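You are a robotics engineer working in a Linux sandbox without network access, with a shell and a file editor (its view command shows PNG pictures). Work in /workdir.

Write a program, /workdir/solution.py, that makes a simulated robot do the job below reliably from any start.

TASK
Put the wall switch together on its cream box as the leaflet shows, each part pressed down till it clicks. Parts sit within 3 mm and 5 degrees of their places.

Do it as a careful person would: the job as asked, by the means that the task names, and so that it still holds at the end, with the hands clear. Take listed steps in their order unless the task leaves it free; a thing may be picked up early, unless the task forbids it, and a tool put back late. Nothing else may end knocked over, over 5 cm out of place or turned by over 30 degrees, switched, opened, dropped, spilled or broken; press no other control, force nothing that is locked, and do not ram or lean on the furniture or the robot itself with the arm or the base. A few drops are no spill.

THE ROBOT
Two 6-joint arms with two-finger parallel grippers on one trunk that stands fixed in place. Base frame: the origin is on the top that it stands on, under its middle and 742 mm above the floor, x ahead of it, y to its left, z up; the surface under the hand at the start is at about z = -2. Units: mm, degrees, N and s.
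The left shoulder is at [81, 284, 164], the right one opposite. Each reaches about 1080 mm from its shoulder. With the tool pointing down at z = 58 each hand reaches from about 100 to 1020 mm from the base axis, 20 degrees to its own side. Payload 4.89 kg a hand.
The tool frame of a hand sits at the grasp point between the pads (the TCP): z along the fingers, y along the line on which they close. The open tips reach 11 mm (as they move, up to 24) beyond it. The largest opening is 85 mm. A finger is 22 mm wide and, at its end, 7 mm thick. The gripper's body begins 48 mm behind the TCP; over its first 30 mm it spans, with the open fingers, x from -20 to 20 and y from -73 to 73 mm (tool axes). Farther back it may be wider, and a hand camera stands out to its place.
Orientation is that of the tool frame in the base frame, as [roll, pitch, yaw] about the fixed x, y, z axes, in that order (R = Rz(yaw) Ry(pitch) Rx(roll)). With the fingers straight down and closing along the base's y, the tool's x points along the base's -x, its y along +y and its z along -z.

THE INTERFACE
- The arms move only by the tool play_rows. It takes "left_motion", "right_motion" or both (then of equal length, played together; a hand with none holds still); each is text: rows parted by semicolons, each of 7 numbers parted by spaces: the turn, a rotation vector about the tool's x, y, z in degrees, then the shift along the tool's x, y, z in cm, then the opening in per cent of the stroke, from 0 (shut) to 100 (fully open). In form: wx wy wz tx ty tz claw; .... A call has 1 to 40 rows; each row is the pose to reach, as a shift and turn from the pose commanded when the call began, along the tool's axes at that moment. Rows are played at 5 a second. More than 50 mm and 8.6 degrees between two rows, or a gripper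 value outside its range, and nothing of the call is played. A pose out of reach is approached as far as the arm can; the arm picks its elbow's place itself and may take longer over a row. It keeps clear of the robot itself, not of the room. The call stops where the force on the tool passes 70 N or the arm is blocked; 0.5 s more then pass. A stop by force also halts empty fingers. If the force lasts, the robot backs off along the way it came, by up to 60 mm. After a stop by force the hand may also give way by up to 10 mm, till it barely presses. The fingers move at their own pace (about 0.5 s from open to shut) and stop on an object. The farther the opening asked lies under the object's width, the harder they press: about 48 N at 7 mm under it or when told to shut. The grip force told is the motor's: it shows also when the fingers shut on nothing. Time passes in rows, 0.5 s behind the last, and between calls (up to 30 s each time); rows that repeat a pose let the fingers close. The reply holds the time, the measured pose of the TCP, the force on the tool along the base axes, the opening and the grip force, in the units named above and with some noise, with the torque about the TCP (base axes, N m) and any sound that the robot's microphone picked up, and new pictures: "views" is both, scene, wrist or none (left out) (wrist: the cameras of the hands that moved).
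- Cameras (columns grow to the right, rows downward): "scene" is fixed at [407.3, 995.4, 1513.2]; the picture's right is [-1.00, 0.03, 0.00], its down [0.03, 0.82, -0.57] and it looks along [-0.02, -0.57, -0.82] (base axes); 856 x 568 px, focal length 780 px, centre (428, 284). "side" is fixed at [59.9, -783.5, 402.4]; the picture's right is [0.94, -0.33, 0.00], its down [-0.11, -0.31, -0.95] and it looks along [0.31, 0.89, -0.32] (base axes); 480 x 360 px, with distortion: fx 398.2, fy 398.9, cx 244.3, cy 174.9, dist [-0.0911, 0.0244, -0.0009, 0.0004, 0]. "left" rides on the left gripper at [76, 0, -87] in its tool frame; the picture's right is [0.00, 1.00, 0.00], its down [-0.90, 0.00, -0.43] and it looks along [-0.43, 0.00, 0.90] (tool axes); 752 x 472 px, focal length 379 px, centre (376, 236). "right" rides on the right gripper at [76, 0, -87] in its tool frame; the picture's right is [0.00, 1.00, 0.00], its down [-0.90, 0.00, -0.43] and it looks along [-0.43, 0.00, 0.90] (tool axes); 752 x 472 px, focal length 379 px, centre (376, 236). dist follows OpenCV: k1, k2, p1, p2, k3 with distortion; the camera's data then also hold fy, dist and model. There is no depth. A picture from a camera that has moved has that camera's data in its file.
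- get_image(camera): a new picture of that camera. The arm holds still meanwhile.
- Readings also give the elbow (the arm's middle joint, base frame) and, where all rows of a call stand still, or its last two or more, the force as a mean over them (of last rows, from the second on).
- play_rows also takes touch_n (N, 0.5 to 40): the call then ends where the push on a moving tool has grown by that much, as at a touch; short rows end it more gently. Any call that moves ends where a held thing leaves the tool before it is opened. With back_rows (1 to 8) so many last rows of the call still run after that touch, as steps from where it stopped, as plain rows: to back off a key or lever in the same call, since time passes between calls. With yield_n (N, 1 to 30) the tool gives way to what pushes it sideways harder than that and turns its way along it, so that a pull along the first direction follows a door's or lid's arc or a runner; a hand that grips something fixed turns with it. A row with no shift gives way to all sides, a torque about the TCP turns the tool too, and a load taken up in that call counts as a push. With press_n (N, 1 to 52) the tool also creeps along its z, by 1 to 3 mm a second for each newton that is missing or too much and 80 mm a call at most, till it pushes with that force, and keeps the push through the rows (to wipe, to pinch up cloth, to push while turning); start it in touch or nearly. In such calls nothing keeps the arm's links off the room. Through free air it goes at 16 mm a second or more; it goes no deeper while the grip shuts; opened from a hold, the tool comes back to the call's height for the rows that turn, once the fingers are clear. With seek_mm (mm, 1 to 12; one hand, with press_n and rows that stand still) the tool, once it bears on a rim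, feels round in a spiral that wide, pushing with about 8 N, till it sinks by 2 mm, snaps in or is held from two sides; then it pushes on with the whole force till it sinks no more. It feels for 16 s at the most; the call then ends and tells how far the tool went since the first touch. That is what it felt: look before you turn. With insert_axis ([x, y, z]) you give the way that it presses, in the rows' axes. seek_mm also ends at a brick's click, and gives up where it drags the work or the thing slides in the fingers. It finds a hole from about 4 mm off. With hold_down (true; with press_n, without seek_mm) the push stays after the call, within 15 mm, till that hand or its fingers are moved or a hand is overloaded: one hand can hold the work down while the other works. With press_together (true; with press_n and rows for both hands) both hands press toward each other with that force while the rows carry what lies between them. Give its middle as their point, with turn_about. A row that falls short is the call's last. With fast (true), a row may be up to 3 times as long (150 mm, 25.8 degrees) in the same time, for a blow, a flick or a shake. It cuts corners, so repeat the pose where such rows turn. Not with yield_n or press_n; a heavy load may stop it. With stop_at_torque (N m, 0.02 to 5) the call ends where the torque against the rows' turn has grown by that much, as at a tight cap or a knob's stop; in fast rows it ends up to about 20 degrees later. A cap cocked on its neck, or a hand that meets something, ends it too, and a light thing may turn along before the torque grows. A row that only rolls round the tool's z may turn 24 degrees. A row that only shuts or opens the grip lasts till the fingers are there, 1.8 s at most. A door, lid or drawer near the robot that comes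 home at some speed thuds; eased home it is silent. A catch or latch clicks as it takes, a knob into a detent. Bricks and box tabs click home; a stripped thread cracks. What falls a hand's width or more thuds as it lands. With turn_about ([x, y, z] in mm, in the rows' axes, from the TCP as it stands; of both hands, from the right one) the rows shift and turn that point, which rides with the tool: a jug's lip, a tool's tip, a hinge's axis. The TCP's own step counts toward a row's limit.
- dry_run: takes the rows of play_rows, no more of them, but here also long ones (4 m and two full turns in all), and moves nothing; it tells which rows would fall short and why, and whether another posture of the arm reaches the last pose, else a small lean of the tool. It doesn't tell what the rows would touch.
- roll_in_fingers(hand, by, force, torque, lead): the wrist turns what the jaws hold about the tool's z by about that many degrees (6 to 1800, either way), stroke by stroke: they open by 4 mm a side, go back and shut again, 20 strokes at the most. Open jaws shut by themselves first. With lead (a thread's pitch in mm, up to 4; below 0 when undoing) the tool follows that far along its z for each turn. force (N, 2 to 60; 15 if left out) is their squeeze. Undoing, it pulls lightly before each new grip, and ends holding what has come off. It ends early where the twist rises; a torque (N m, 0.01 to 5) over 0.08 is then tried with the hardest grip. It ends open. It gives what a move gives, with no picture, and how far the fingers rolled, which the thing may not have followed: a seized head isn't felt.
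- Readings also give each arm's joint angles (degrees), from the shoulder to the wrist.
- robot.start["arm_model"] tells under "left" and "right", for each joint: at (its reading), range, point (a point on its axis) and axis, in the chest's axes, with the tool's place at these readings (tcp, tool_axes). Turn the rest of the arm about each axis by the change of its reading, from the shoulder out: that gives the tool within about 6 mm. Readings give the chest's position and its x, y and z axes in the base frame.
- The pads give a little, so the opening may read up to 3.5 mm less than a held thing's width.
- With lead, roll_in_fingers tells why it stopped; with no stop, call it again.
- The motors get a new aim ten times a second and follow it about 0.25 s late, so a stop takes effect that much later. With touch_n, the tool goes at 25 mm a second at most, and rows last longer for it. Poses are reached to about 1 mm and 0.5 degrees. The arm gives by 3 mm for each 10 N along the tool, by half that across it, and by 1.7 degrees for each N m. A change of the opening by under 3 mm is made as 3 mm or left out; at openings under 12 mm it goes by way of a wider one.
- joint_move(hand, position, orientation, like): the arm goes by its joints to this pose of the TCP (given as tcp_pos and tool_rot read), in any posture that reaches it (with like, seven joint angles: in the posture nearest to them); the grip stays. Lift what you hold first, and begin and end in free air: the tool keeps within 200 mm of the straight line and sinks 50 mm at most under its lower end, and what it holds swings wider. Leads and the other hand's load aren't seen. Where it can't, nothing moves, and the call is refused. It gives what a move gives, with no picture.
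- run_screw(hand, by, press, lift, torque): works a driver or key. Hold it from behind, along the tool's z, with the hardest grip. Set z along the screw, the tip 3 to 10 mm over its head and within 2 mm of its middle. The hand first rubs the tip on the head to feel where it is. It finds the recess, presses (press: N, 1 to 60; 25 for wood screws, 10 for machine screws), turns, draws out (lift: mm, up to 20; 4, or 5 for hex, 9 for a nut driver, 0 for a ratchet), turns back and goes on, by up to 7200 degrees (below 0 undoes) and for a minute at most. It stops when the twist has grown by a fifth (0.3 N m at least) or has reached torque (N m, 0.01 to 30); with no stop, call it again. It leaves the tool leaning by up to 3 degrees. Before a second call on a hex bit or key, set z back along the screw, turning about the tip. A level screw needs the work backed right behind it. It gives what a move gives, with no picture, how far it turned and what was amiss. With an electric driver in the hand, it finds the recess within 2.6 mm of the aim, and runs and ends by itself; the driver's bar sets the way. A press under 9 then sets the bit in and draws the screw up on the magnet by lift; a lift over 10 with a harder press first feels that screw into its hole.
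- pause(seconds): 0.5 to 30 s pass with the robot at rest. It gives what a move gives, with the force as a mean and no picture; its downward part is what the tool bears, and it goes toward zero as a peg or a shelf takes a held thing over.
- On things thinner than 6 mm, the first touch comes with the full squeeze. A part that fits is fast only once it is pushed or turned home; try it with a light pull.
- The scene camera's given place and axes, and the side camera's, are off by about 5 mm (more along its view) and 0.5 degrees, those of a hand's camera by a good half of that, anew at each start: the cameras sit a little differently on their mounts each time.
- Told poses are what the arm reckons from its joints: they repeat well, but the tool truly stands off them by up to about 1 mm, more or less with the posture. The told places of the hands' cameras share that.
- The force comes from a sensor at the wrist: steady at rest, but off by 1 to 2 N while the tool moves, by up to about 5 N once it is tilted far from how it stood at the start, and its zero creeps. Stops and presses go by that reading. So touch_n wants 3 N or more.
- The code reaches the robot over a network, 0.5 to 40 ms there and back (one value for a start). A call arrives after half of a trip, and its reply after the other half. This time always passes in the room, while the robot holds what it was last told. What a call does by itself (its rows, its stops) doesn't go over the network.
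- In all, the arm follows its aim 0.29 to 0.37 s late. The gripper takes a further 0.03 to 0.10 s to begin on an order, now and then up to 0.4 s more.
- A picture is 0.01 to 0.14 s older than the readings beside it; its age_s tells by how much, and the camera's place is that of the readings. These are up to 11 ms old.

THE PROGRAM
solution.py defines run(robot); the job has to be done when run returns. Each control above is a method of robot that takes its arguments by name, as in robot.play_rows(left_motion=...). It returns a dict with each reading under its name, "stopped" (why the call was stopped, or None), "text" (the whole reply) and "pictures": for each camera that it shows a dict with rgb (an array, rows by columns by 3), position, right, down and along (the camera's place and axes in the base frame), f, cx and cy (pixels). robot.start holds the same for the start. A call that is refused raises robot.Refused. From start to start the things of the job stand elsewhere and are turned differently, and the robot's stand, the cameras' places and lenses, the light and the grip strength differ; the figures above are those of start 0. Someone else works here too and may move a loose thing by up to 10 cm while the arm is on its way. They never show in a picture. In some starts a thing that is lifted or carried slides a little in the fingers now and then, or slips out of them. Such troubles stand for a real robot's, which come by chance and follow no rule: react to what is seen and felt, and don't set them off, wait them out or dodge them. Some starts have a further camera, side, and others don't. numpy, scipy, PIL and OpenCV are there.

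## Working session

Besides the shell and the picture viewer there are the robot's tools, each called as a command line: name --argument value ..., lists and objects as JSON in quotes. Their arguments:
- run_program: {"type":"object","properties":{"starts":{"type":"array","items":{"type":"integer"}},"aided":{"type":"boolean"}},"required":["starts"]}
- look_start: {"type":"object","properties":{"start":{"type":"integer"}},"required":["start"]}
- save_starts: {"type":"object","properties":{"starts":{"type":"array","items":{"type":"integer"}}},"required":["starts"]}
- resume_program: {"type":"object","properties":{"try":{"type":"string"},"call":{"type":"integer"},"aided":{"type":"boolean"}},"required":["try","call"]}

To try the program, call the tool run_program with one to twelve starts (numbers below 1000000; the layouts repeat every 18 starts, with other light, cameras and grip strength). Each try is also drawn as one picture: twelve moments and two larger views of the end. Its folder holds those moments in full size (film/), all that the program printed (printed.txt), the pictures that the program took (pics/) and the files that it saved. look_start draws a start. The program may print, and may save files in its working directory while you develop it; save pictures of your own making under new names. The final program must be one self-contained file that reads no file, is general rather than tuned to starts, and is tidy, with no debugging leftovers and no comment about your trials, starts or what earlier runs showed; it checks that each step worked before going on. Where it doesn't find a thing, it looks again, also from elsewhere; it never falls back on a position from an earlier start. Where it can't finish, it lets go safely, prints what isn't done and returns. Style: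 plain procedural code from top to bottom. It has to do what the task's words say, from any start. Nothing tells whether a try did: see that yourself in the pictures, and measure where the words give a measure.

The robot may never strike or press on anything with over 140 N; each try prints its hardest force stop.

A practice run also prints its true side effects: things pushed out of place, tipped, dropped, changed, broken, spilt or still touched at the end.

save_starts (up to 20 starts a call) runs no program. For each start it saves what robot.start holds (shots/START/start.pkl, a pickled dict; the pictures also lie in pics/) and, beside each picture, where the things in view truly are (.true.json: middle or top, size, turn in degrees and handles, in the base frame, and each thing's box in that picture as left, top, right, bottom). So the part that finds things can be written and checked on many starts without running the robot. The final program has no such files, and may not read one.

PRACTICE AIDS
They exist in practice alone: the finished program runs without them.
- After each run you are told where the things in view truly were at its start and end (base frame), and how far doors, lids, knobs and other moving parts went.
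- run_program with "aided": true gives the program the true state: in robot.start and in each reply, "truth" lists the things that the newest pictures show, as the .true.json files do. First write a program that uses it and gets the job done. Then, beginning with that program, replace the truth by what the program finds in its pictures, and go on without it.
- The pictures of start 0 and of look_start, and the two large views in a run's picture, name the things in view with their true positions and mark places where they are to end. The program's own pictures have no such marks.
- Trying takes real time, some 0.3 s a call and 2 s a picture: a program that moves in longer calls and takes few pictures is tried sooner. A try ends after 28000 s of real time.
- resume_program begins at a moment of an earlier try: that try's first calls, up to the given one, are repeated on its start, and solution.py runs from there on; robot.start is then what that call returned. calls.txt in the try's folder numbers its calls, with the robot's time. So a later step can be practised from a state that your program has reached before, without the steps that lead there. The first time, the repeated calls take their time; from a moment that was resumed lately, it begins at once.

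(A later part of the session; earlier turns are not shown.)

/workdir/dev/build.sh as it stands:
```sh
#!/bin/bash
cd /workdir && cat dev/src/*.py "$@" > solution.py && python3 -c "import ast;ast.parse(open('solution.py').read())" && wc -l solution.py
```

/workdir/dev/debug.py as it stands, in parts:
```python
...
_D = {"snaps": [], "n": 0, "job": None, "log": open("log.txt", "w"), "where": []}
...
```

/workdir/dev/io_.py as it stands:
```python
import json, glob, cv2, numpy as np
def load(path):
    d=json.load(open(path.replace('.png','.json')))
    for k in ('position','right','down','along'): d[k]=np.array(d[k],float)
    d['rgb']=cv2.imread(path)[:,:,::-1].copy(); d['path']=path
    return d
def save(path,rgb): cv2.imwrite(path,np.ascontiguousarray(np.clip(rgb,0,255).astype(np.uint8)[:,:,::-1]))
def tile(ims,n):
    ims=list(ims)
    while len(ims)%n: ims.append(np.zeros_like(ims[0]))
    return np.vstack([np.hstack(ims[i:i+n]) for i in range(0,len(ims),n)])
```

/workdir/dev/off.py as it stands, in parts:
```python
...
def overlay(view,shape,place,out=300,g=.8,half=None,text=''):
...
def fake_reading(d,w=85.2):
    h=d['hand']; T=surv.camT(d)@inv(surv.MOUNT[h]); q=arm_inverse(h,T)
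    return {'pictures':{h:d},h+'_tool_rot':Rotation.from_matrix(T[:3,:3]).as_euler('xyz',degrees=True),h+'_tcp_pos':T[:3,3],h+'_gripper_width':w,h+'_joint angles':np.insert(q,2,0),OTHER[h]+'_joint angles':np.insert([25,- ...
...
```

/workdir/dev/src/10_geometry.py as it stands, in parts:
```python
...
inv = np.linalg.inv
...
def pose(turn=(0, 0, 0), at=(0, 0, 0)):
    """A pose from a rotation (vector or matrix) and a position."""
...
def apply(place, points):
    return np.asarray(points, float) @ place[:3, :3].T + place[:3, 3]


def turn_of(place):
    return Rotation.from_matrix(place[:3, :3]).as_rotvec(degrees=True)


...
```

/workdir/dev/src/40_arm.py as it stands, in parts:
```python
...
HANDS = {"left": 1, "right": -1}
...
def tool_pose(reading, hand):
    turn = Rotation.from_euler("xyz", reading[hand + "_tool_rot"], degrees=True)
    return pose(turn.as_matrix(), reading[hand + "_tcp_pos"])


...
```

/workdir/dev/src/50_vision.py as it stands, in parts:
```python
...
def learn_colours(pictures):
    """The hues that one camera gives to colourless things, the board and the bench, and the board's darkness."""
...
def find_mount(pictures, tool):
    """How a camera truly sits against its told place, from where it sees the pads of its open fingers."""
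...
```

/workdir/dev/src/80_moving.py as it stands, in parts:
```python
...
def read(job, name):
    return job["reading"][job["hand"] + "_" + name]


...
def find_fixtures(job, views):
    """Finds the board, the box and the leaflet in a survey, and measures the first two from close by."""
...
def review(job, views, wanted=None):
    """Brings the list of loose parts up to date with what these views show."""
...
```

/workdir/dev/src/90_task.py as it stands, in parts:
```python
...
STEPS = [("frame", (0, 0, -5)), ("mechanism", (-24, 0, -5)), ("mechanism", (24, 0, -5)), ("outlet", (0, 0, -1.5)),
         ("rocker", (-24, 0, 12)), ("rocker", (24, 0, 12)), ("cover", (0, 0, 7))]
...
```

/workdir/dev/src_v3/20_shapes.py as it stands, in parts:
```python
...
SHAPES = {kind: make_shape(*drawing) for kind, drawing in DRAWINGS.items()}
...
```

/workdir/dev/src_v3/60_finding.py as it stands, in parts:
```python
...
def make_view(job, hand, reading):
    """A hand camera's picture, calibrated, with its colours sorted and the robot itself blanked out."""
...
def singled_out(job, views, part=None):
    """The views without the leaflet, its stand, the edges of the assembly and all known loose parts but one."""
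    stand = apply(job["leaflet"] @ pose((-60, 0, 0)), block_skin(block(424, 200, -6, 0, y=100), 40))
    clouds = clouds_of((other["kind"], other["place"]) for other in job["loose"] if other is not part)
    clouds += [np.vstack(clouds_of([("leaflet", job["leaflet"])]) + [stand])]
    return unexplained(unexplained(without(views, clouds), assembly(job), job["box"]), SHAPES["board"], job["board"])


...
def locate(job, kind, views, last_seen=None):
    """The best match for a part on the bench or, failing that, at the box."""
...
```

run_program --starts '[53,54,55,56,57,58,59,60,61,62,63,68]'

```text
start 53: the program ran to its end; ended at 644 s after 346 calls; force stops 0; side effects: none; picture: runs/021_start53/film.png
truly, at the start (base frame, mm): support frame middle [137.0, 214.0, 12.0], turned 60.0 degrees; switch mechanism middle [117.0, 85.0, 15.0], turned -105.0 degrees; switch mechanism middle [167.0, 19.0, 20.0], turned -79.0 degrees; slim outlet insert middle [232.0, 134.0, 11.0], turned 13.0 degrees; rocker key middle [240.0, 43.0, 9.0], turned 96.0 degrees; rocker key middle [285.0, -233.0, 10.0], turned -105.0 degrees; cover plate middle [293.0, -445.0, 11.0], turned 26.0 degrees; wall switch leaflet middle [464.0, -145.0, 128.0], turned -71.0 degrees
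truly, at the end (base frame, mm): support frame middle [218.0, -119.0, 35.0], turned -77.0 degrees; switch mechanism middle [223.0, -142.0, 34.0], turned 103.0 degrees; switch mechanism middle [212.0, -96.0, 34.0], turned 103.0 degrees; slim outlet insert middle [218.0, -119.0, 37.0], turned -77.0 degrees; rocker key middle [223.0, -142.0, 52.0], turned -77.0 degrees; rocker key middle [213.0, -95.0, 52.0], turned -77.0 degrees; cover plate middle [218.0, -119.0, 46.0], turned 104.0 degrees; surface box middle [218.0, -119.0, 22.0], turned -77.0 degrees; wall switch board middle [217.0, -120.0, 5.0], turned -77.0 degrees; wall switch leaflet middle [464.0, -145.0, 128.0], turned -71.0 degrees
The frame clicked into place.
The mechanism clicked into place.
The mechanism clicked into place.
The outlet clicked into place.
The rocker clicked into place.
The rocker clicked into place.
The cover clicked into place.

start 54: the program ran to its end; ended at 675 s after 414 calls; force stops 0; side effects: none; picture: runs/021_start54/film.png
truly, at the start (base frame, mm): support frame middle [296.0, 321.0, 11.0], turned -21.0 degrees; switch mechanism middle [339.0, 81.0, 6.0], turned 1.0 degrees; switch mechanism middle [302.0, 222.0, 14.0], turned -75.0 degrees; slim outlet insert middle [197.0, 208.0, 13.0], turned 176.0 degrees; rocker key middle [288.0, -65.0, 9.0], turned 112.0 degrees; rocker key middle [214.0, -103.0, 9.0], turned -94.0 degrees; cover plate middle [260.0, -251.0, 11.0], turned 14.0 degrees; wall switch leaflet middle [499.0, 81.0, 128.0], turned -87.0 degrees
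truly, at the end (base frame, mm): support frame middle [245.0, 66.0, 34.0], turned -94.0 degrees; switch mechanism middle [247.0, 89.0, 33.0], turned -95.0 degrees; switch mechanism middle [243.0, 42.0, 33.0], turned -94.0 degrees; slim outlet insert middle [245.0, 66.0, 37.0], turned -94.0 degrees; rocker key middle [247.0, 89.0, 51.0], turned 85.0 degrees; rocker key middle [243.0, 42.0, 51.0], turned -95.0 degrees; cover plate middle [245.0, 66.0, 46.0], turned -95.0 degrees; surface box middle [245.0, 66.0, 21.0], turned -94.0 degrees; wall switch board middle [245.0, 65.0, 4.0], turned -94.0 degrees; wall switch leaflet middle [511.0, 90.0, 128.0], turned -84.0 degrees
The frame clicked into place.
The mechanism clicked into place.
The mechanism clicked into place.
The outlet clicked into place.
The rocker clicked into place.
The rocker clicked into place.
Trying again: the cover is not in the fingers
The cover clicked into place.

start 55: the program ran to its end; ended at 731 s after 419 calls; force stops 0; side effects: none; picture: runs/021_start55/film.png
truly, at the start (base frame, mm): support frame middle [212.0, 291.0, 14.0], turned -57.0 degrees; switch mechanism middle [227.0, 71.0, 17.0], turned -99.0 degrees; switch mechanism middle [273.0, 170.0, 13.0], turned 17.0 degrees; slim outlet insert middle [172.0, 60.0, 17.0], turned 136.0 degrees; rocker key middle [227.0, -389.0, 9.0], turned 43.0 degrees; rocker key middle [285.0, -145.0, 12.0], turned 103.0 degrees; cover plate middle [334.0, -315.0, 12.0], turned 12.0 degrees; wall switch leaflet middle [470.0, 43.0, 130.0], turned -94.0 degrees; surface box middle [230.0, -30.0, 24.0], turned -82.0 degrees
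truly, at the end (base frame, mm): support frame middle [230.0, -30.0, 37.0], turned -82.0 degrees; switch mechanism middle [234.0, -54.0, 36.0], turned -82.0 degrees; switch mechanism middle [227.0, -6.0, 36.0], turned -82.0 degrees; slim outlet insert middle [230.0, -30.0, 40.0], turned -82.0 degrees; rocker key middle [234.0, -54.0, 54.0], turned 98.0 degrees; rocker key middle [228.0, -6.0, 54.0], turned 98.0 degrees; cover plate middle [230.0, -30.0, 49.0], turned 98.0 degrees; surface box middle [230.0, -30.0, 24.0], turned -82.0 degrees; wall switch board middle [230.0, -30.0, 7.0], turned -82.0 degrees; wall switch leaflet middle [470.0, 43.0, 130.0], turned -94.0 degrees
The frame clicked into place.
The mechanism clicked into place.
The mechanism clicked into place.
The outlet clicked into place.
The rocker clicked into place.
The rocker clicked into place.
The cover clicked into place.

start 56: the program ran to its end; ended at 573 s after 342 calls; force stops 0; side effects: none; picture: runs/021_start56/film.png
truly, at the start (base frame, mm): support frame middle [158.0, 223.0, 9.0], turned -72.0 degrees; switch mechanism middle [246.0, 152.0, 8.0], turned 5.0 degrees; switch mechanism middle [235.0, 87.0, 12.0], turned -88.0 degrees; slim outlet insert middle [160.0, 123.0, 12.0], turned 155.0 degrees; rocker key middle [277.0, -196.0, 8.0], turned 65.0 degrees; rocker key middle [297.0, -251.0, 8.0], turned -117.0 degrees; cover plate middle [292.0, -367.0, 14.0], turned -83.0 degrees; wall switch leaflet middle [444.0, -91.0, 126.0], turned -80.0 degrees
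truly, at the end (base frame, mm): support frame middle [222.0, -85.0, 32.0], turned -78.0 degrees; switch mechanism middle [227.0, -108.0, 31.0], turned 102.0 degrees; switch mechanism middle [217.0, -61.0, 31.0], turned 102.0 degrees; slim outlet insert middle [222.0, -85.0, 35.0], turned -78.0 degrees; rocker key middle [227.0, -108.0, 49.0], turned 102.0 degrees; rocker key middle [218.0, -61.0, 49.0], turned -78.0 degrees; cover plate middle [222.0, -85.0, 44.0], turned -78.0 degrees; surface box middle [222.0, -85.0, 19.0], turned -78.0 degrees; wall switch board middle [221.0, -84.0, 2.0], turned -78.0 degrees; wall switch leaflet middle [444.0, -91.0, 126.0], turned -80.0 degrees
The frame clicked into place.
The mechanism clicked into place.
The mechanism clicked into place.
The outlet clicked into place.
The rocker clicked into place.
The rocker clicked into place.
The cover clicked into place.

start 57: the program ran to its end; ended at 632 s after 360 calls; force stops 0; side effects: none; picture: runs/021_start57/film.png
truly, at the start (base frame, mm): support frame middle [246.0, 349.0, 12.0], turned -100.0 degrees; switch mechanism middle [310.0, 338.0, 15.0], turned 58.0 degrees; switch mechanism middle [308.0, 276.0, 11.0], turned -10.0 degrees; slim outlet insert middle [238.0, -62.0, 15.0], turned -28.0 degrees; rocker key middle [188.0, 215.0, 10.0], turned 27.0 degrees; rocker key middle [276.0, 191.0, 10.0], turned -68.0 degrees; cover plate middle [146.0, -254.0, 12.0], turned 170.0 degrees; wall switch leaflet middle [439.0, -36.0, 128.0], turned -98.0 degrees; surface box middle [209.0, 69.0, 22.0], turned -100.0 degrees; wall switch board middle [209.0, 69.0, 5.0], turned -100.0 degrees
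truly, at the end (base frame, mm): support frame middle [210.0, 69.0, 35.0], turned -100.0 degrees; switch mechanism middle [206.0, 45.0, 35.0], turned 80.0 degrees; switch mechanism middle [214.0, 93.0, 34.0], turned 80.0 degrees; slim outlet insert middle [210.0, 69.0, 37.0], turned -100.0 degrees; rocker key middle [206.0, 45.0, 53.0], turned -99.0 degrees; rocker key middle [214.0, 93.0, 52.0], turned -99.0 degrees; cover plate middle [210.0, 69.0, 46.0], turned -100.0 degrees; surface box middle [210.0, 69.0, 22.0], turned -100.0 degrees; wall switch board middle [209.0, 69.0, 5.0], turned -100.0 degrees; wall switch leaflet middle [439.0, -36.0, 128.0], turned -98.0 degrees
The frame clicked into place.
The mechanism clicked into place.
The mechanism clicked into place.
The outlet clicked into place.
The rocker clicked into place.
The rocker clicked into place.
The cover clicked into place.

start 58: the program ran to its end; ended at 558 s after 325 calls; force stops 0; side effects: none; picture: runs/021_start58/film.png
truly, at the start (base frame, mm): support frame middle [308.0, 334.0, 6.0], turned 167.0 degrees; switch mechanism middle [210.0, 307.0, 13.0], turned 179.0 degrees; switch mechanism middle [307.0, 122.0, 9.0], turned -5.0 degrees; slim outlet insert middle [309.0, 7.0, 5.0], turned -21.0 degrees; rocker key middle [247.0, -114.0, 8.0], turned 19.0 degrees; rocker key middle [249.0, 127.0, 8.0], turned 12.0 degrees; cover plate middle [187.0, -315.0, 12.0], turned 174.0 degrees; wall switch leaflet middle [461.0, -67.0, 126.0], turned -89.0 degrees
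truly, at the end (base frame, mm): support frame middle [223.0, -4.0, 33.0], turned 85.0 degrees; switch mechanism middle [225.0, 20.0, 32.0], turned -95.0 degrees; switch mechanism middle [221.0, -28.0, 32.0], turned 85.0 degrees; slim outlet insert middle [223.0, -4.0, 35.0], turned -95.0 degrees; rocker key middle [225.0, 20.0, 49.0], turned -95.0 degrees; rocker key middle [221.0, -28.0, 49.0], turned 84.0 degrees; cover plate middle [223.0, -4.0, 44.0], turned -96.0 degrees; surface box middle [223.0, -4.0, 20.0], turned -95.0 degrees; wall switch board middle [222.0, -4.0, 3.0], turned -95.0 degrees; wall switch leaflet middle [461.0, -67.0, 126.0], turned -89.0 degrees
The frame clicked into place.
The mechanism clicked into place.
The mechanism clicked into place.
The outlet clicked into place.
The rocker clicked into place.
The rocker clicked into place.
The cover clicked into place.

start 59: the program ran to its end; ended at 590 s after 337 calls; force stops 0; side effects: none; picture: runs/021_start59/film.png
truly, at the start (base frame, mm): support frame middle [230.0, 364.0, 10.0], turned -175.0 degrees; switch mechanism middle [169.0, 131.0, 14.0], turned 18.0 degrees; switch mechanism middle [287.0, 151.0, 11.0], turned 0.0 degrees; slim outlet insert middle [185.0, 273.0, 14.0], turned 59.0 degrees; rocker key middle [284.0, -194.0, 2.0], turned -178.0 degrees; rocker key middle [261.0, -119.0, 10.0], turned 123.0 degrees; cover plate middle [264.0, -289.0, 10.0], turned -164.0 degrees; wall switch leaflet middle [463.0, 36.0, 128.0], turned -91.0 degrees
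truly, at the end (base frame, mm): support frame middle [215.0, 28.0, 35.0], turned 90.0 degrees; switch mechanism middle [215.0, 52.0, 34.0], turned -90.0 degrees; switch mechanism middle [215.0, 4.0, 34.0], turned 90.0 degrees; slim outlet insert middle [215.0, 28.0, 37.0], turned -90.0 degrees; rocker key middle [216.0, 52.0, 52.0], turned -90.0 degrees; rocker key middle [216.0, 4.0, 52.0], turned -90.0 degrees; cover plate middle [215.0, 28.0, 46.0], turned -91.0 degrees; surface box middle [215.0, 28.0, 21.0], turned -90.0 degrees; wall switch board middle [216.0, 29.0, 4.0], turned -90.0 degrees; wall switch leaflet middle [463.0, 36.0, 128.0], turned -91.0 degrees
The frame clicked into place.
The mechanism clicked into place.
The mechanism clicked into place.
The outlet clicked into place.
The rocker clicked into place.
The rocker clicked into place.
The cover clicked into place.

start 60: the program ran to its end; ended at 599 s after 339 calls; force stops 0; side effects: none; picture: runs/021_start60/film.png
truly, at the start (base frame, mm): support frame middle [270.0, 323.0, 6.0], turned 60.0 degrees; switch mechanism middle [308.0, 212.0, 7.0], turned 1.0 degrees; switch mechanism middle [174.0, 241.0, 8.0], turned -179.0 degrees; slim outlet insert middle [313.0, 58.0, 7.0], turned 1.0 degrees; rocker key middle [238.0, -173.0, 6.0], turned 67.0 degrees; rocker key middle [317.0, -163.0, -2.0], turned 0.0 degrees; cover plate middle [297.0, -351.0, 7.0], turned 40.0 degrees; wall switch leaflet middle [476.0, 9.0, 124.0], turned -89.0 degrees; surface box middle [245.0, -31.0, 18.0], turned -89.0 degrees; wall switch board middle [245.0, -31.0, 1.0], turned -89.0 degrees
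truly, at the end (base frame, mm): support frame middle [246.0, -31.0, 31.0], turned -89.0 degrees; switch mechanism middle [247.0, -55.0, 30.0], turned 91.0 degrees; slim outlet insert middle [246.0, -31.0, 33.0], turned -89.0 degrees; rocker key middle [247.0, -55.0, 48.0], turned 91.0 degrees; rocker key middle [246.0, -7.0, 47.0], turned -88.0 degrees; cover plate middle [246.0, -31.0, 42.0], turned 91.0 degrees; surface box middle [246.0, -31.0, 18.0], turned -89.0 degrees; wall switch board middle [245.0, -31.0, 1.0], turned -89.0 degrees; wall switch leaflet middle [476.0, 9.0, 124.0], turned -89.0 degrees
The frame clicked into place.
The mechanism clicked into place.
The mechanism clicked into place.
The outlet clicked into place.
The rocker clicked into place.
The rocker clicked into place.
The cover clicked into place.

start 61: the program ran to its end; ended at 610 s after 353 calls; force stops 0; side effects: none; picture: runs/021_start61/film.png
truly, at the start (base frame, mm): support frame middle [280.0, 218.0, 6.0], turned -43.0 degrees; switch mechanism middle [263.0, 118.0, 11.0], turned 66.0 degrees; switch mechanism middle [181.0, 108.0, 11.0], turned 116.0 degrees; slim outlet insert middle [178.0, 271.0, 11.0], turned 55.0 degrees; rocker key middle [208.0, -201.0, 6.0], turned 77.0 degrees; rocker key middle [289.0, -288.0, 0.0], turned 36.0 degrees; cover plate middle [234.0, -411.0, 7.0], turned -136.0 degrees; wall switch leaflet middle [469.0, -124.0, 124.0], turned -73.0 degrees
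truly, at the end (base frame, mm): support frame middle [217.0, -65.0, 31.0], turned -89.0 degrees; switch mechanism middle [217.0, -41.0, 30.0], turned 91.0 degrees; switch mechanism middle [218.0, -89.0, 30.0], turned 91.0 degrees; slim outlet insert middle [217.0, -65.0, 33.0], turned -89.0 degrees; rocker key middle [217.0, -41.0, 48.0], turned 91.0 degrees; rocker key middle [218.0, -89.0, 47.0], turned -89.0 degrees; cover plate middle [217.0, -65.0, 42.0], turned -89.0 degrees; surface box middle [217.0, -65.0, 18.0], turned -89.0 degrees; wall switch board middle [216.0, -64.0, 1.0], turned -89.0 degrees; wall switch leaflet middle [469.0, -124.0, 124.0], turned -73.0 degrees
The frame clicked into place.
The mechanism clicked into place.
The mechanism clicked into place.
The outlet clicked into place.
The rocker clicked into place.
The rocker clicked into place.
The cover clicked into place.

start 62: the program ran to its end; ended at 616 s after 359 calls; force stops 0; side effects: none; picture: runs/021_start62/film.png
truly, at the start (base frame, mm): support frame middle [136.0, 149.0, 14.0], turned -77.0 degrees; switch mechanism middle [208.0, 202.0, 14.0], turned 13.0 degrees; switch mechanism middle [166.0, -34.0, 17.0], turned -159.0 degrees; slim outlet insert middle [238.0, 53.0, 15.0], turned 13.0 degrees; rocker key middle [262.0, -206.0, 13.0], turned 83.0 degrees; rocker key middle [229.0, -294.0, 13.0], turned -77.0 degrees; cover plate middle [257.0, -373.0, 16.0], turned 24.0 degrees; wall switch leaflet middle [425.0, -55.0, 131.0], turned -73.0 degrees; red tape gun middle [271.0, -830.0, 27.0], turned 23.0 degrees; surface box middle [209.0, -125.0, 24.0], turned -77.0 degrees; wall switch board middle [209.0, -125.0, 7.0], turned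 -77.0 degrees; brown carton left top flap middle [356.0, -1009.0, 7.0], turned to 0.0 degrees (shut 90.0, open 0.0); brown carton left wall middle [276.0, -1027.0, 7.0], turned to 2.0 degrees (shut 90.0, open 0.0)
truly, at the end (base frame, mm): support frame middle [210.0, -125.0, 38.0], turned -77.0 degrees; switch mechanism middle [205.0, -102.0, 37.0], turned -78.0 degrees; switch mechanism middle [216.0, -149.0, 37.0], turned 103.0 degrees; slim outlet insert middle [210.0, -125.0, 40.0], turned -77.0 degrees; rocker key middle [205.0, -102.0, 55.0], turned -77.0 degrees; rocker key middle [216.0, -149.0, 54.0], turned -77.0 degrees; cover plate middle [210.0, -125.0, 49.0], turned 103.0 degrees; surface box middle [210.0, -125.0, 24.0], turned -77.0 degrees; wall switch board middle [209.0, -125.0, 7.0], turned -77.0 degrees; wall switch leaflet middle [425.0, -55.0, 131.0], turned -73.0 degrees
truly, parts that move: brown carton left top flap turns from 90 (shut) to 0 (open) degrees: 0 at the start, 0 to 0 on the way, 0 at the end; brown carton left wall turns from 90 (shut) to 0 (open) degrees: 2 at the start, 2 to 2 on the way, 2 at the end
The frame clicked into place.
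The mechanism clicked into place.
The mechanism clicked into place.
The outlet clicked into place.
The rocker clicked into place.
The rocker clicked into place.
The cover clicked into place.

start 63: the program ran to its end; ended at 2723 s after 1428 calls; force stops 1, the hardest at 82 N; side effects: none; picture: runs/021_start63/film.png
truly, at the start (base frame, mm): support frame middle [217.0, 290.0, 12.0], turned -99.0 degrees; switch mechanism middle [145.0, 241.0, 16.0], turned -19.0 degrees; switch mechanism middle [220.0, 113.0, 16.0], turned -127.0 degrees; slim outlet insert middle [246.0, 36.0, 16.0], turned -180.0 degrees; rocker key middle [235.0, -277.0, 12.0], turned 62.0 degrees; rocker key middle [298.0, -200.0, 12.0], turned 87.0 degrees; cover plate middle [271.0, -395.0, 15.0], turned 31.0 degrees; wall switch leaflet middle [470.0, -28.0, 130.0], turned -90.0 degrees
truly, at the end (base frame, mm): support frame middle [96.0, -131.0, 28.0], turned 79.0 degrees; switch mechanism middle [91.0, -154.0, 27.0], turned 79.0 degrees; switch mechanism middle [100.0, -107.0, 27.0], turned -101.0 degrees; slim outlet insert middle [246.0, 36.0, 16.0], turned -180.0 degrees; rocker key middle [235.0, -277.0, 12.0], turned 62.0 degrees; rocker key middle [298.0, -200.0, 12.0], turned 87.0 degrees; cover plate middle [272.0, -396.0, 15.0], turned 31.0 degrees; surface box middle [96.0, -131.0, 15.0], turned -102.0 degrees; wall switch board middle [228.0, -66.0, 6.0], turned -83.0 degrees; wall switch leaflet middle [470.0, -28.0, 130.0], turned -90.0 degrees
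The frame clicked into place.
The mechanism clicked into place.
Trying again: the mechanism is not in the fingers
Trying again: the left hand met something on its way to [  99. -117.   56.]
Trying again: the mechanism is no longer where it was
Trying again: the right hand met something on its way to [ 102. -114.   35.]
Trying again: the mechanism doesn't go into its place
Trying again: the mechanism is no longer where it was
Trying again: the left hand met something on its way to [  90. -156.   56.]
Trying again: the mechanism is no longer where it was
Trying again: the mechanism is no longer where it was
Trying again: the right hand met something on its way to [  99. -158.   54.]
Trying again: the left hand met something on its way to [  97. -152.   28.]
Trying again: the mechanism is no longer where it was
Trying again: the mechanism is no longer where it was
Giving up: too many setbacks with the mechanism. Not put in: mechanism, outlet, rocker, rocker, cover.

start 68: the program ran to its end; ended at 550 s after 319 calls; force stops 0; side effects: none; picture: runs/021_start68/film.png
truly, at the start (base frame, mm): support frame middle [241.0, 279.0, 16.0], turned 148.0 degrees; switch mechanism middle [271.0, 185.0, 19.0], turned 28.0 degrees; switch mechanism middle [282.0, -90.0, 17.0], turned 17.0 degrees; slim outlet insert middle [222.0, 116.0, 19.0], turned -62.0 degrees; rocker key middle [263.0, -183.0, 14.0], turned 124.0 degrees; rocker key middle [197.0, -167.0, 14.0], turned -91.0 degrees; cover plate middle [225.0, -320.0, 19.0], turned -75.0 degrees; wall switch leaflet middle [446.0, 11.0, 133.0], turned -86.0 degrees
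truly, at the end (base frame, mm): support frame middle [218.0, 3.0, 39.0], turned 89.0 degrees; switch mechanism middle [218.0, -21.0, 38.0], turned 89.0 degrees; switch mechanism middle [218.0, 27.0, 38.0], turned 89.0 degrees; slim outlet insert middle [218.0, 3.0, 42.0], turned -91.0 degrees; rocker key middle [219.0, 27.0, 56.0], turned 89.0 degrees; rocker key middle [218.0, -21.0, 56.0], turned -91.0 degrees; cover plate middle [218.0, 3.0, 51.0], turned -91.0 degrees; surface box middle [218.0, 3.0, 26.0], turned -91.0 degrees; wall switch board middle [219.0, 3.0, 9.0], turned -91.0 degrees; wall switch leaflet middle [446.0, 11.0, 133.0], turned -86.0 degrees
The frame clicked into place.
The mechanism clicked into place.
The mechanism clicked into place.
The outlet clicked into place.
The rocker clicked into place.
The rocker clicked into place.
The cover clicked into place.
```

```bash
cd /workdir
dev/build.sh dev/debug.py; sed -n 100,190p runs/021_start63/calls.txt | awk '{printf "%s:%s:%s ",$1,$2,substr($4,1,4)}'; echo; ls runs/021_start63/pics/*.png | sed -n 25,45p | xargs -n1 basename | tr '\n' ' '
```

```text
1569 solution.py
100:188.4:play 101:189.4:play 102:190.4:play 103:191.4:play 104:192.4:play 105:193.4:play 106:194.4:play 107:195.4:play 108:196.9:play 109:198.5:play 110:199.3:dry_ 111:201.7:play 112:201.7:get_ 113:201.8:dry_ 114:203.4:play 115:203.4:get_ 116:211.2:dry_ 117:219.8:play 118:219.8:dry_ 119:220.8:play 120:220.8:get_ 121:224.7:play 122:226.3:play 123:228.1:play 124:228.3:dry_ 125:236.1:play 126:238.9:play 127:240.7:play 128:241.7:play 129:242.7:play 130:244.3:play 131:245.9:play 132:246.0:dry_ 133:249.2:play 134:249.2:get_ 135:249.3:dry_ 136:251.1:play 137:251.1:get_ 138:258.1:dry_ 139:261.1:play 140:261.1:get_ 141:265.3:play 142:266.9:play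 143:268.7:play 144:269.7:dry_ 145:272.5:play 146:272.5:get_ 147:275.9:play 148:275.9:get_ 149:279.1:play 150:284.0:play 151:287.0:play 152:292.6:dry_ 153:293.6:play 154:293.6:get_ 155:293.7:dry_ 156:295.7:play 157:295.7:get_ 158:303.0:dry_ 159:305.8:play 160:305.8:get_ 161:305.9:dry_ 162:308.0:play 163:308.1:get_ 164:318.4:dry_ 165:320.2:play 166:320.2:get_ 167:320.3:dry_ 168:322.3:play 169:322.3:get_ 170:329.0:dry_ 171:335.2:play 172:335.2:dry_ 173:338.4:play 174:338.4:get_ 175:338.4:dry_ 176:340.0:play 177:340.0:get_ 178:340.1:dry_ 179:341.6:play 180:341.6:get_ 181:341.7:dry_ 182:343.3:play 183:343.3:get_ 184:343.5:dry_ 185:346.3:play 186:346.3:dry_ 187:349.9:play 188:349.9:get_ 189:350.0:dry_ 190:351.6:play 
1015_right.png 1019_right.png 1022_right.png 1025_right.png 1028_right.png 102_right.png 1033_left.png 1036_left.png 1039_left.png 1042_left.png 1045_left.png 1048_left.png 1051_left.png 1054_left.png 1057_left.png 1061_left.png 1064_left.png 1067_left.png 106_right.png 1070_left.png 1074_left.png 
```

View /workdir/runs/021_start63/film.png

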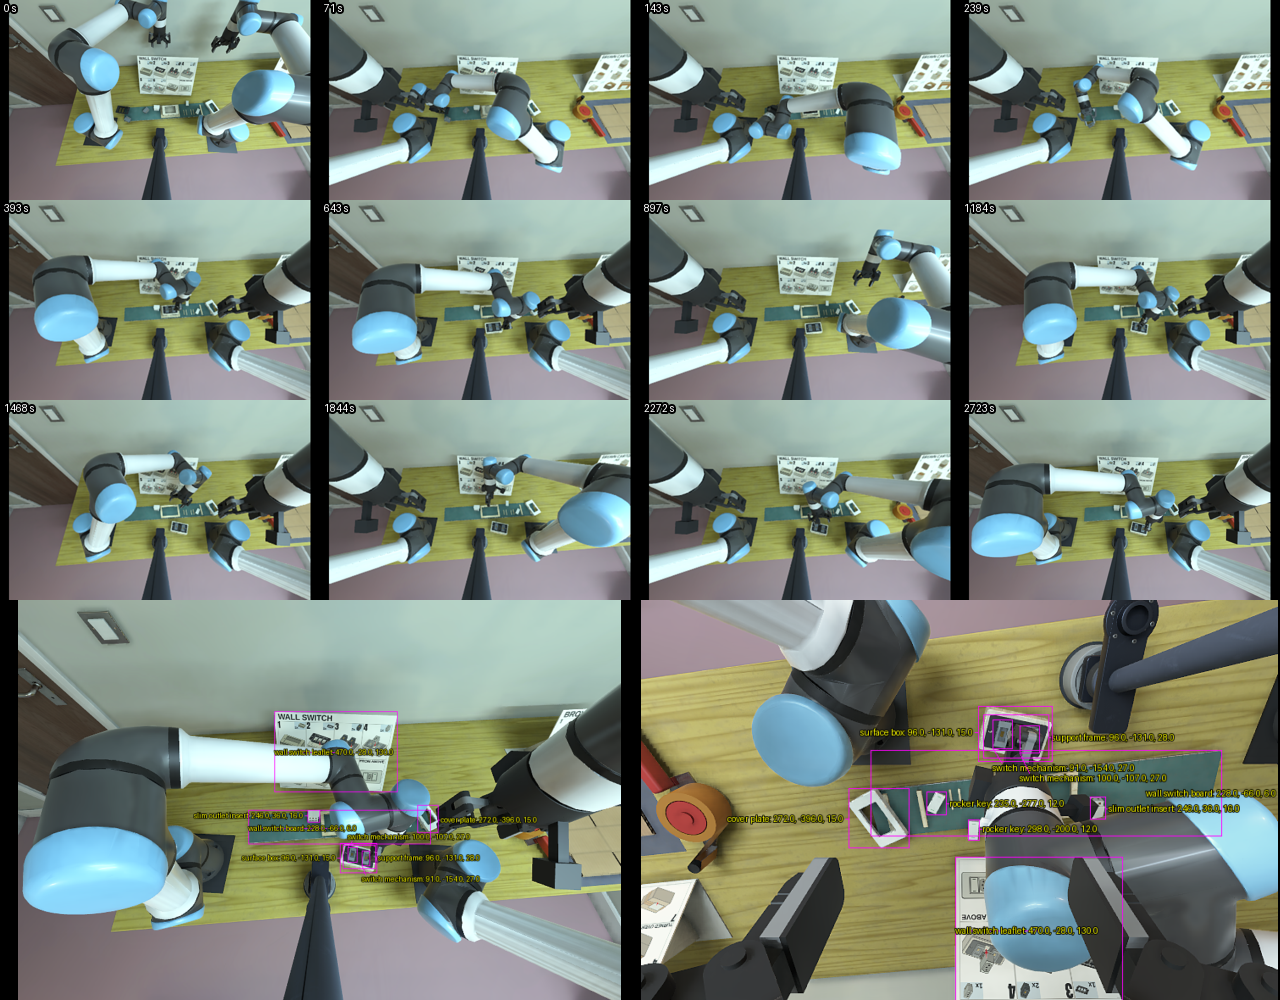

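```bash
cd /workdir && python3 - <<'E'
import glob,cv2,numpy as np
P=sorted([p for p in glob.glob('runs/021_start63/pics/*.png') if not p.split('/')[-1].startswith('000_')],key=lambda p:int(p.split('/')[-1].split('_')[0]))
T=[l.split() for l in open('runs/021_start63/calls.txt') if 'get_image' in l]
print(len(P),len(T))
K=[k for k,t in enumerate(T) if 270<float(t[1])<640]; print([(k,T[k][1]) for k in K][::4])
sel=K[:6]+K[18:18+54:3]
ims=[]
for k in sel:
    im=cv2.resize(cv2.imread(P[k])[60:420,146:606],(320,250)); cv2.putText(im,'%d %s'%(k,T[k][1]),(3,16),0,.6,(0,0,255),2); ims.append(im)
ims+=[ims[0]*0]*(-len(ims)%5)
cv2.imwrite('dev/m1.png',np.vstack([np.hstack(ims[i:i+5]) for i in range(0,len(ims),5)]))
E
```

```text
404 404
[(25, '272.5'), (29, '305.8'), (33, '338.4'), (37, '349.9'), (41, '374.5'), (45, '413.1'), (49, '451.0'), (53, '462.2'), (57, '489.5'), (61, '520.9'), (65, '537.5'), (69, '548.4'), (73, '577.2'), (77, '629.3')]
```

View /workdir/dev/m1.png

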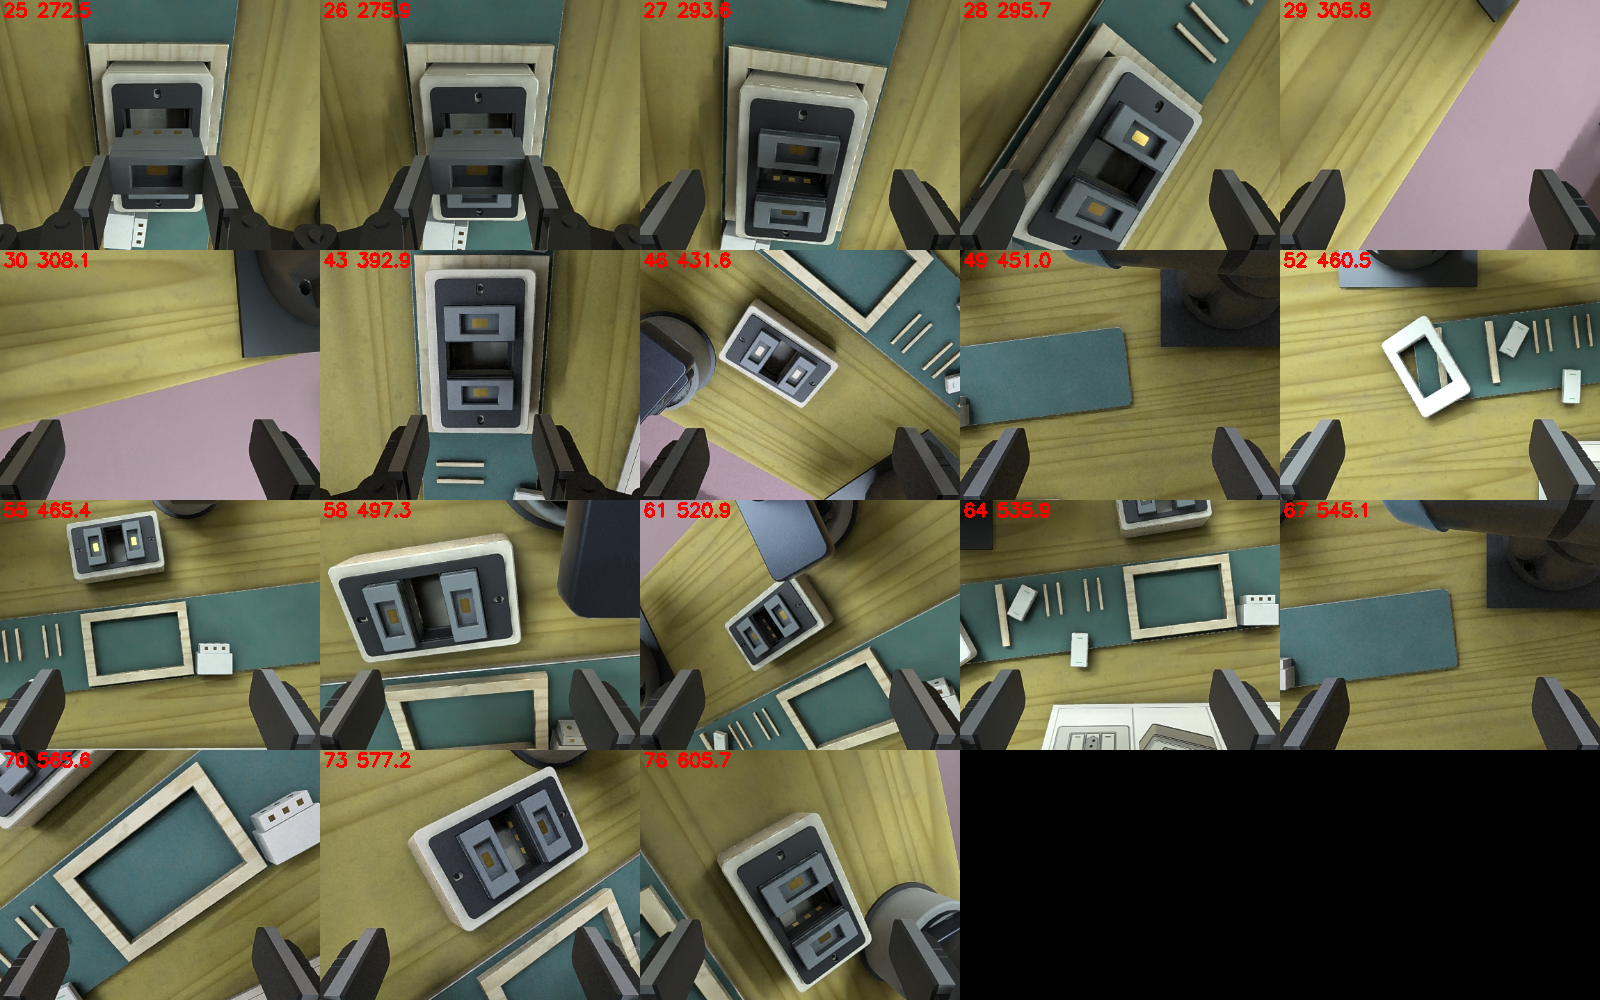

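```bash
cd /workdir && awk '$2>352 && $2<432 {printf "%s:%s:%s ",$1,$2,substr($4,1,4)}' runs/021_start63/calls.txt; echo; cat > dev/replay.py <<'E'
exec(open('/workdir/dev/off.py').read())
np.set_printoptions(precision=1)
def rebuild(run):
    P=sorted([p for p in glob.glob('runs/%s/pics/*.png'%run) if not p.split('/')[-1].startswith('000_')],key=lambda p:int(p.split('/')[-1].split('_')[0]))
    def pic(k):
        d=load(P[k]); d['hand']='left' if 'left' in P[k] else 'right'; return d
    D=[pic(k) for k in range(10)]; job={'mount':{},'colours':{},'done':[],'loose':[],'lenience':0,'refused':{h:[] for h in HANDS}}
    for h in HANDS:
        L=[d for d in D[:8] if d['hand']==h]; job['mount'][h]=find_mount(L,tool_pose(fake_reading(L[-1]),h))[0]; job['colours'][h]=learn_colours(L)
    view=lambda k:(lambda d:make_view(job,d['hand'],fake_reading(d)))(pic(k))
    globals()['look_at']=lambda *a:[view(8),view(9)]
    V=[view(k) for k in range(8)]; find_fixtures(job,V); review(job,V)
    return job,view
E
cat > dev/t_63.py <<'E'
exec(open('/workdir/dev/replay.py').read())
job,view=rebuild('021_start63'); job['done']=[(k,pose(at=a)) for k,a in STEPS[:2]]; job['loose']=[p for p in job['loose'] if p['kind'] not in('frame','mechanism')]
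_h=hunt; ims=[]
def hunt(kind,views,*a):
    p,sc=_h(kind,views,*a); print('   hunt %.2f'%sc,p[:3,3],apply(inv(job['box']),p[:3,3]),turn_of(inv(job['box'])@p)); ims.extend(overlay(v,SHAPES[kind],p,260,half=80) for v in views[:2]); return p,sc
for ks in ((27,28),(39,40),(41,42)):
    p,sc=locate(job,'mechanism',singled_out(job,[view(k) for k in ks])); print(ks,'%.2f'%sc)
save('dev/m1.png',tile(ims,4))
E
OMP_NUM_THREADS=1 python3 dev/t_63.py
```

```text
193:353.2:play 194:353.2:get_ 195:353.2:dry_ 196:354.8:play 197:354.8:get_ 198:372.5:dry_ 199:374.4:play 200:374.5:get_ 201:374.6:dry_ 202:376.3:play 203:376.4:get_ 204:389.9:dry_ 205:392.9:play 206:392.9:get_ 207:396.9:play 208:398.5:play 209:400.3:play 210:400.3:dry_ 211:401.9:play 212:404.3:play 213:405.3:play 214:406.2:play 215:408.0:play 216:409.6:play 217:409.8:dry_ 218:411.0:play 219:411.0:get_ 220:411.1:dry_ 221:413.1:play 222:413.1:get_ 223:429.4:dry_ 224:431.6:play 225:431.6:get_ 226:431.7:dry_ 
   hunt 0.51 [ -54.  -233.7   21.4] [ 132.4 -299.8  -19.1] [  8.3 141.9 -35.8]
(27, 28) 0.51
   hunt 0.26 [ 177.3 -167.3   28.7] [ 94.4 -62.2 -11.8] [ 51.5 -66.2 -67.6]
   hunt 0.41 [229.4 -91.3  50.9] [25.3 -1.2 10.4] [ -5.1 -34.9  -0.6]
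(39, 40) 0.41
   hunt 0.26 [ 194.6 -329.6   17. ] [257.7 -64.6 -23.5] [ 121.6 -122.5   17.3]
   hunt 0.38 [230.2 -89.5  34.9] [23.7 -0.2 -5.6] [-1.  -2.1  0.2]
(41, 42) 0.52
```

View /workdir/dev/m1.png

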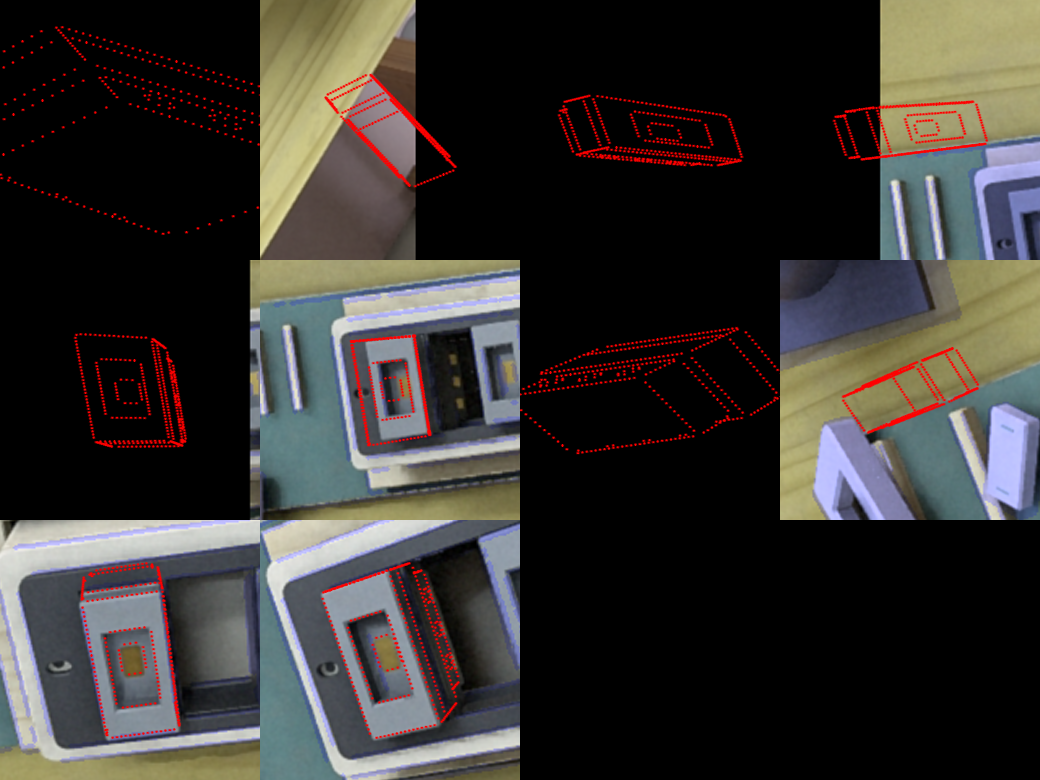

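```bash
cd /workdir
cat > dev/cap.py <<'E'

_gc = get_clear
def get_clear(job):
    _gc(job); _D["fails"] = _D.get("fails", 0) + 1
    if _D["fails"] == 2: raise LookupError("capped")
E
dev/build.sh dev/debug.py dev/cap.py
```

```text
1574 solution.py
```

run_program --starts '[63,54]' --aided true

```text
start 63: the program ran to its end; ended at 552 s after 339 calls; force stops 0; side effects: none; picture: runs/022_start63/film.png
truly, at the start (base frame, mm): support frame middle [217.0, 290.0, 12.0], turned -99.0 degrees; switch mechanism middle [145.0, 241.0, 16.0], turned -19.0 degrees; switch mechanism middle [220.0, 113.0, 16.0], turned -127.0 degrees; slim outlet insert middle [246.0, 36.0, 16.0], turned -180.0 degrees; rocker key middle [235.0, -277.0, 12.0], turned 62.0 degrees; rocker key middle [298.0, -200.0, 12.0], turned 87.0 degrees; cover plate middle [271.0, -395.0, 15.0], turned 31.0 degrees; wall switch leaflet middle [470.0, -28.0, 130.0], turned -90.0 degrees
truly, at the end (base frame, mm): support frame middle [229.0, -67.0, 36.0], turned 97.0 degrees; switch mechanism middle [232.0, -91.0, 35.0], turned 97.0 degrees; switch mechanism middle [226.0, -43.0, 35.0], turned -83.0 degrees; slim outlet insert middle [229.0, -67.0, 39.0], turned -83.0 degrees; rocker key middle [226.0, -43.0, 54.0], turned 97.0 degrees; rocker key middle [232.0, -91.0, 53.0], turned 97.0 degrees; cover plate middle [229.0, -67.0, 48.0], turned -83.0 degrees; surface box middle [229.0, -67.0, 23.0], turned -83.0 degrees; wall switch board middle [228.0, -66.0, 6.0], turned -83.0 degrees; wall switch leaflet middle [470.0, -28.0, 130.0], turned -90.0 degrees
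The frame clicked into place.
The mechanism clicked into place.
The mechanism clicked into place.
The outlet clicked into place.
The rocker clicked into place.
The rocker clicked into place.
The cover clicked into place.
VERDICT 7/7 in place, clicks 7
clock 552 real 670 cpu 133 calls 278 pics 55

start 54: the program ran to its end; ended at 591 s after 352 calls; force stops 0; side effects: none; picture: runs/022_start54/film.png
truly, at the start (base frame, mm): support frame middle [296.0, 321.0, 11.0], turned -21.0 degrees; switch mechanism middle [339.0, 81.0, 6.0], turned 1.0 degrees; switch mechanism middle [302.0, 222.0, 14.0], turned -75.0 degrees; slim outlet insert middle [197.0, 208.0, 13.0], turned 176.0 degrees; rocker key middle [288.0, -65.0, 9.0], turned 112.0 degrees; rocker key middle [214.0, -103.0, 9.0], turned -94.0 degrees; cover plate middle [260.0, -251.0, 11.0], turned 14.0 degrees; wall switch leaflet middle [499.0, 81.0, 128.0], turned -87.0 degrees
truly, at the end (base frame, mm): support frame middle [246.0, 65.0, 34.0], turned -94.0 degrees; switch mechanism middle [247.0, 89.0, 33.0], turned 86.0 degrees; switch mechanism middle [244.0, 42.0, 33.0], turned -94.0 degrees; slim outlet insert middle [246.0, 65.0, 37.0], turned -94.0 degrees; rocker key middle [248.0, 89.0, 52.0], turned 86.0 degrees; rocker key middle [244.0, 42.0, 52.0], turned -95.0 degrees; cover plate middle [246.0, 65.0, 46.0], turned -95.0 degrees; surface box middle [246.0, 65.0, 21.0], turned -94.0 degrees; wall switch board middle [245.0, 65.0, 4.0], turned -94.0 degrees; wall switch leaflet middle [499.0, 81.0, 128.0], turned -87.0 degrees
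The frame clicked into place.
The mechanism clicked into place.
The mechanism clicked into place.
The outlet clicked into place.
The rocker clicked into place.
The rocker clicked into place.
The cover clicked into place.
VERDICT 7/7 in place, clicks 7
clock 590 real 743 cpu 160 calls 288 pics 59
```

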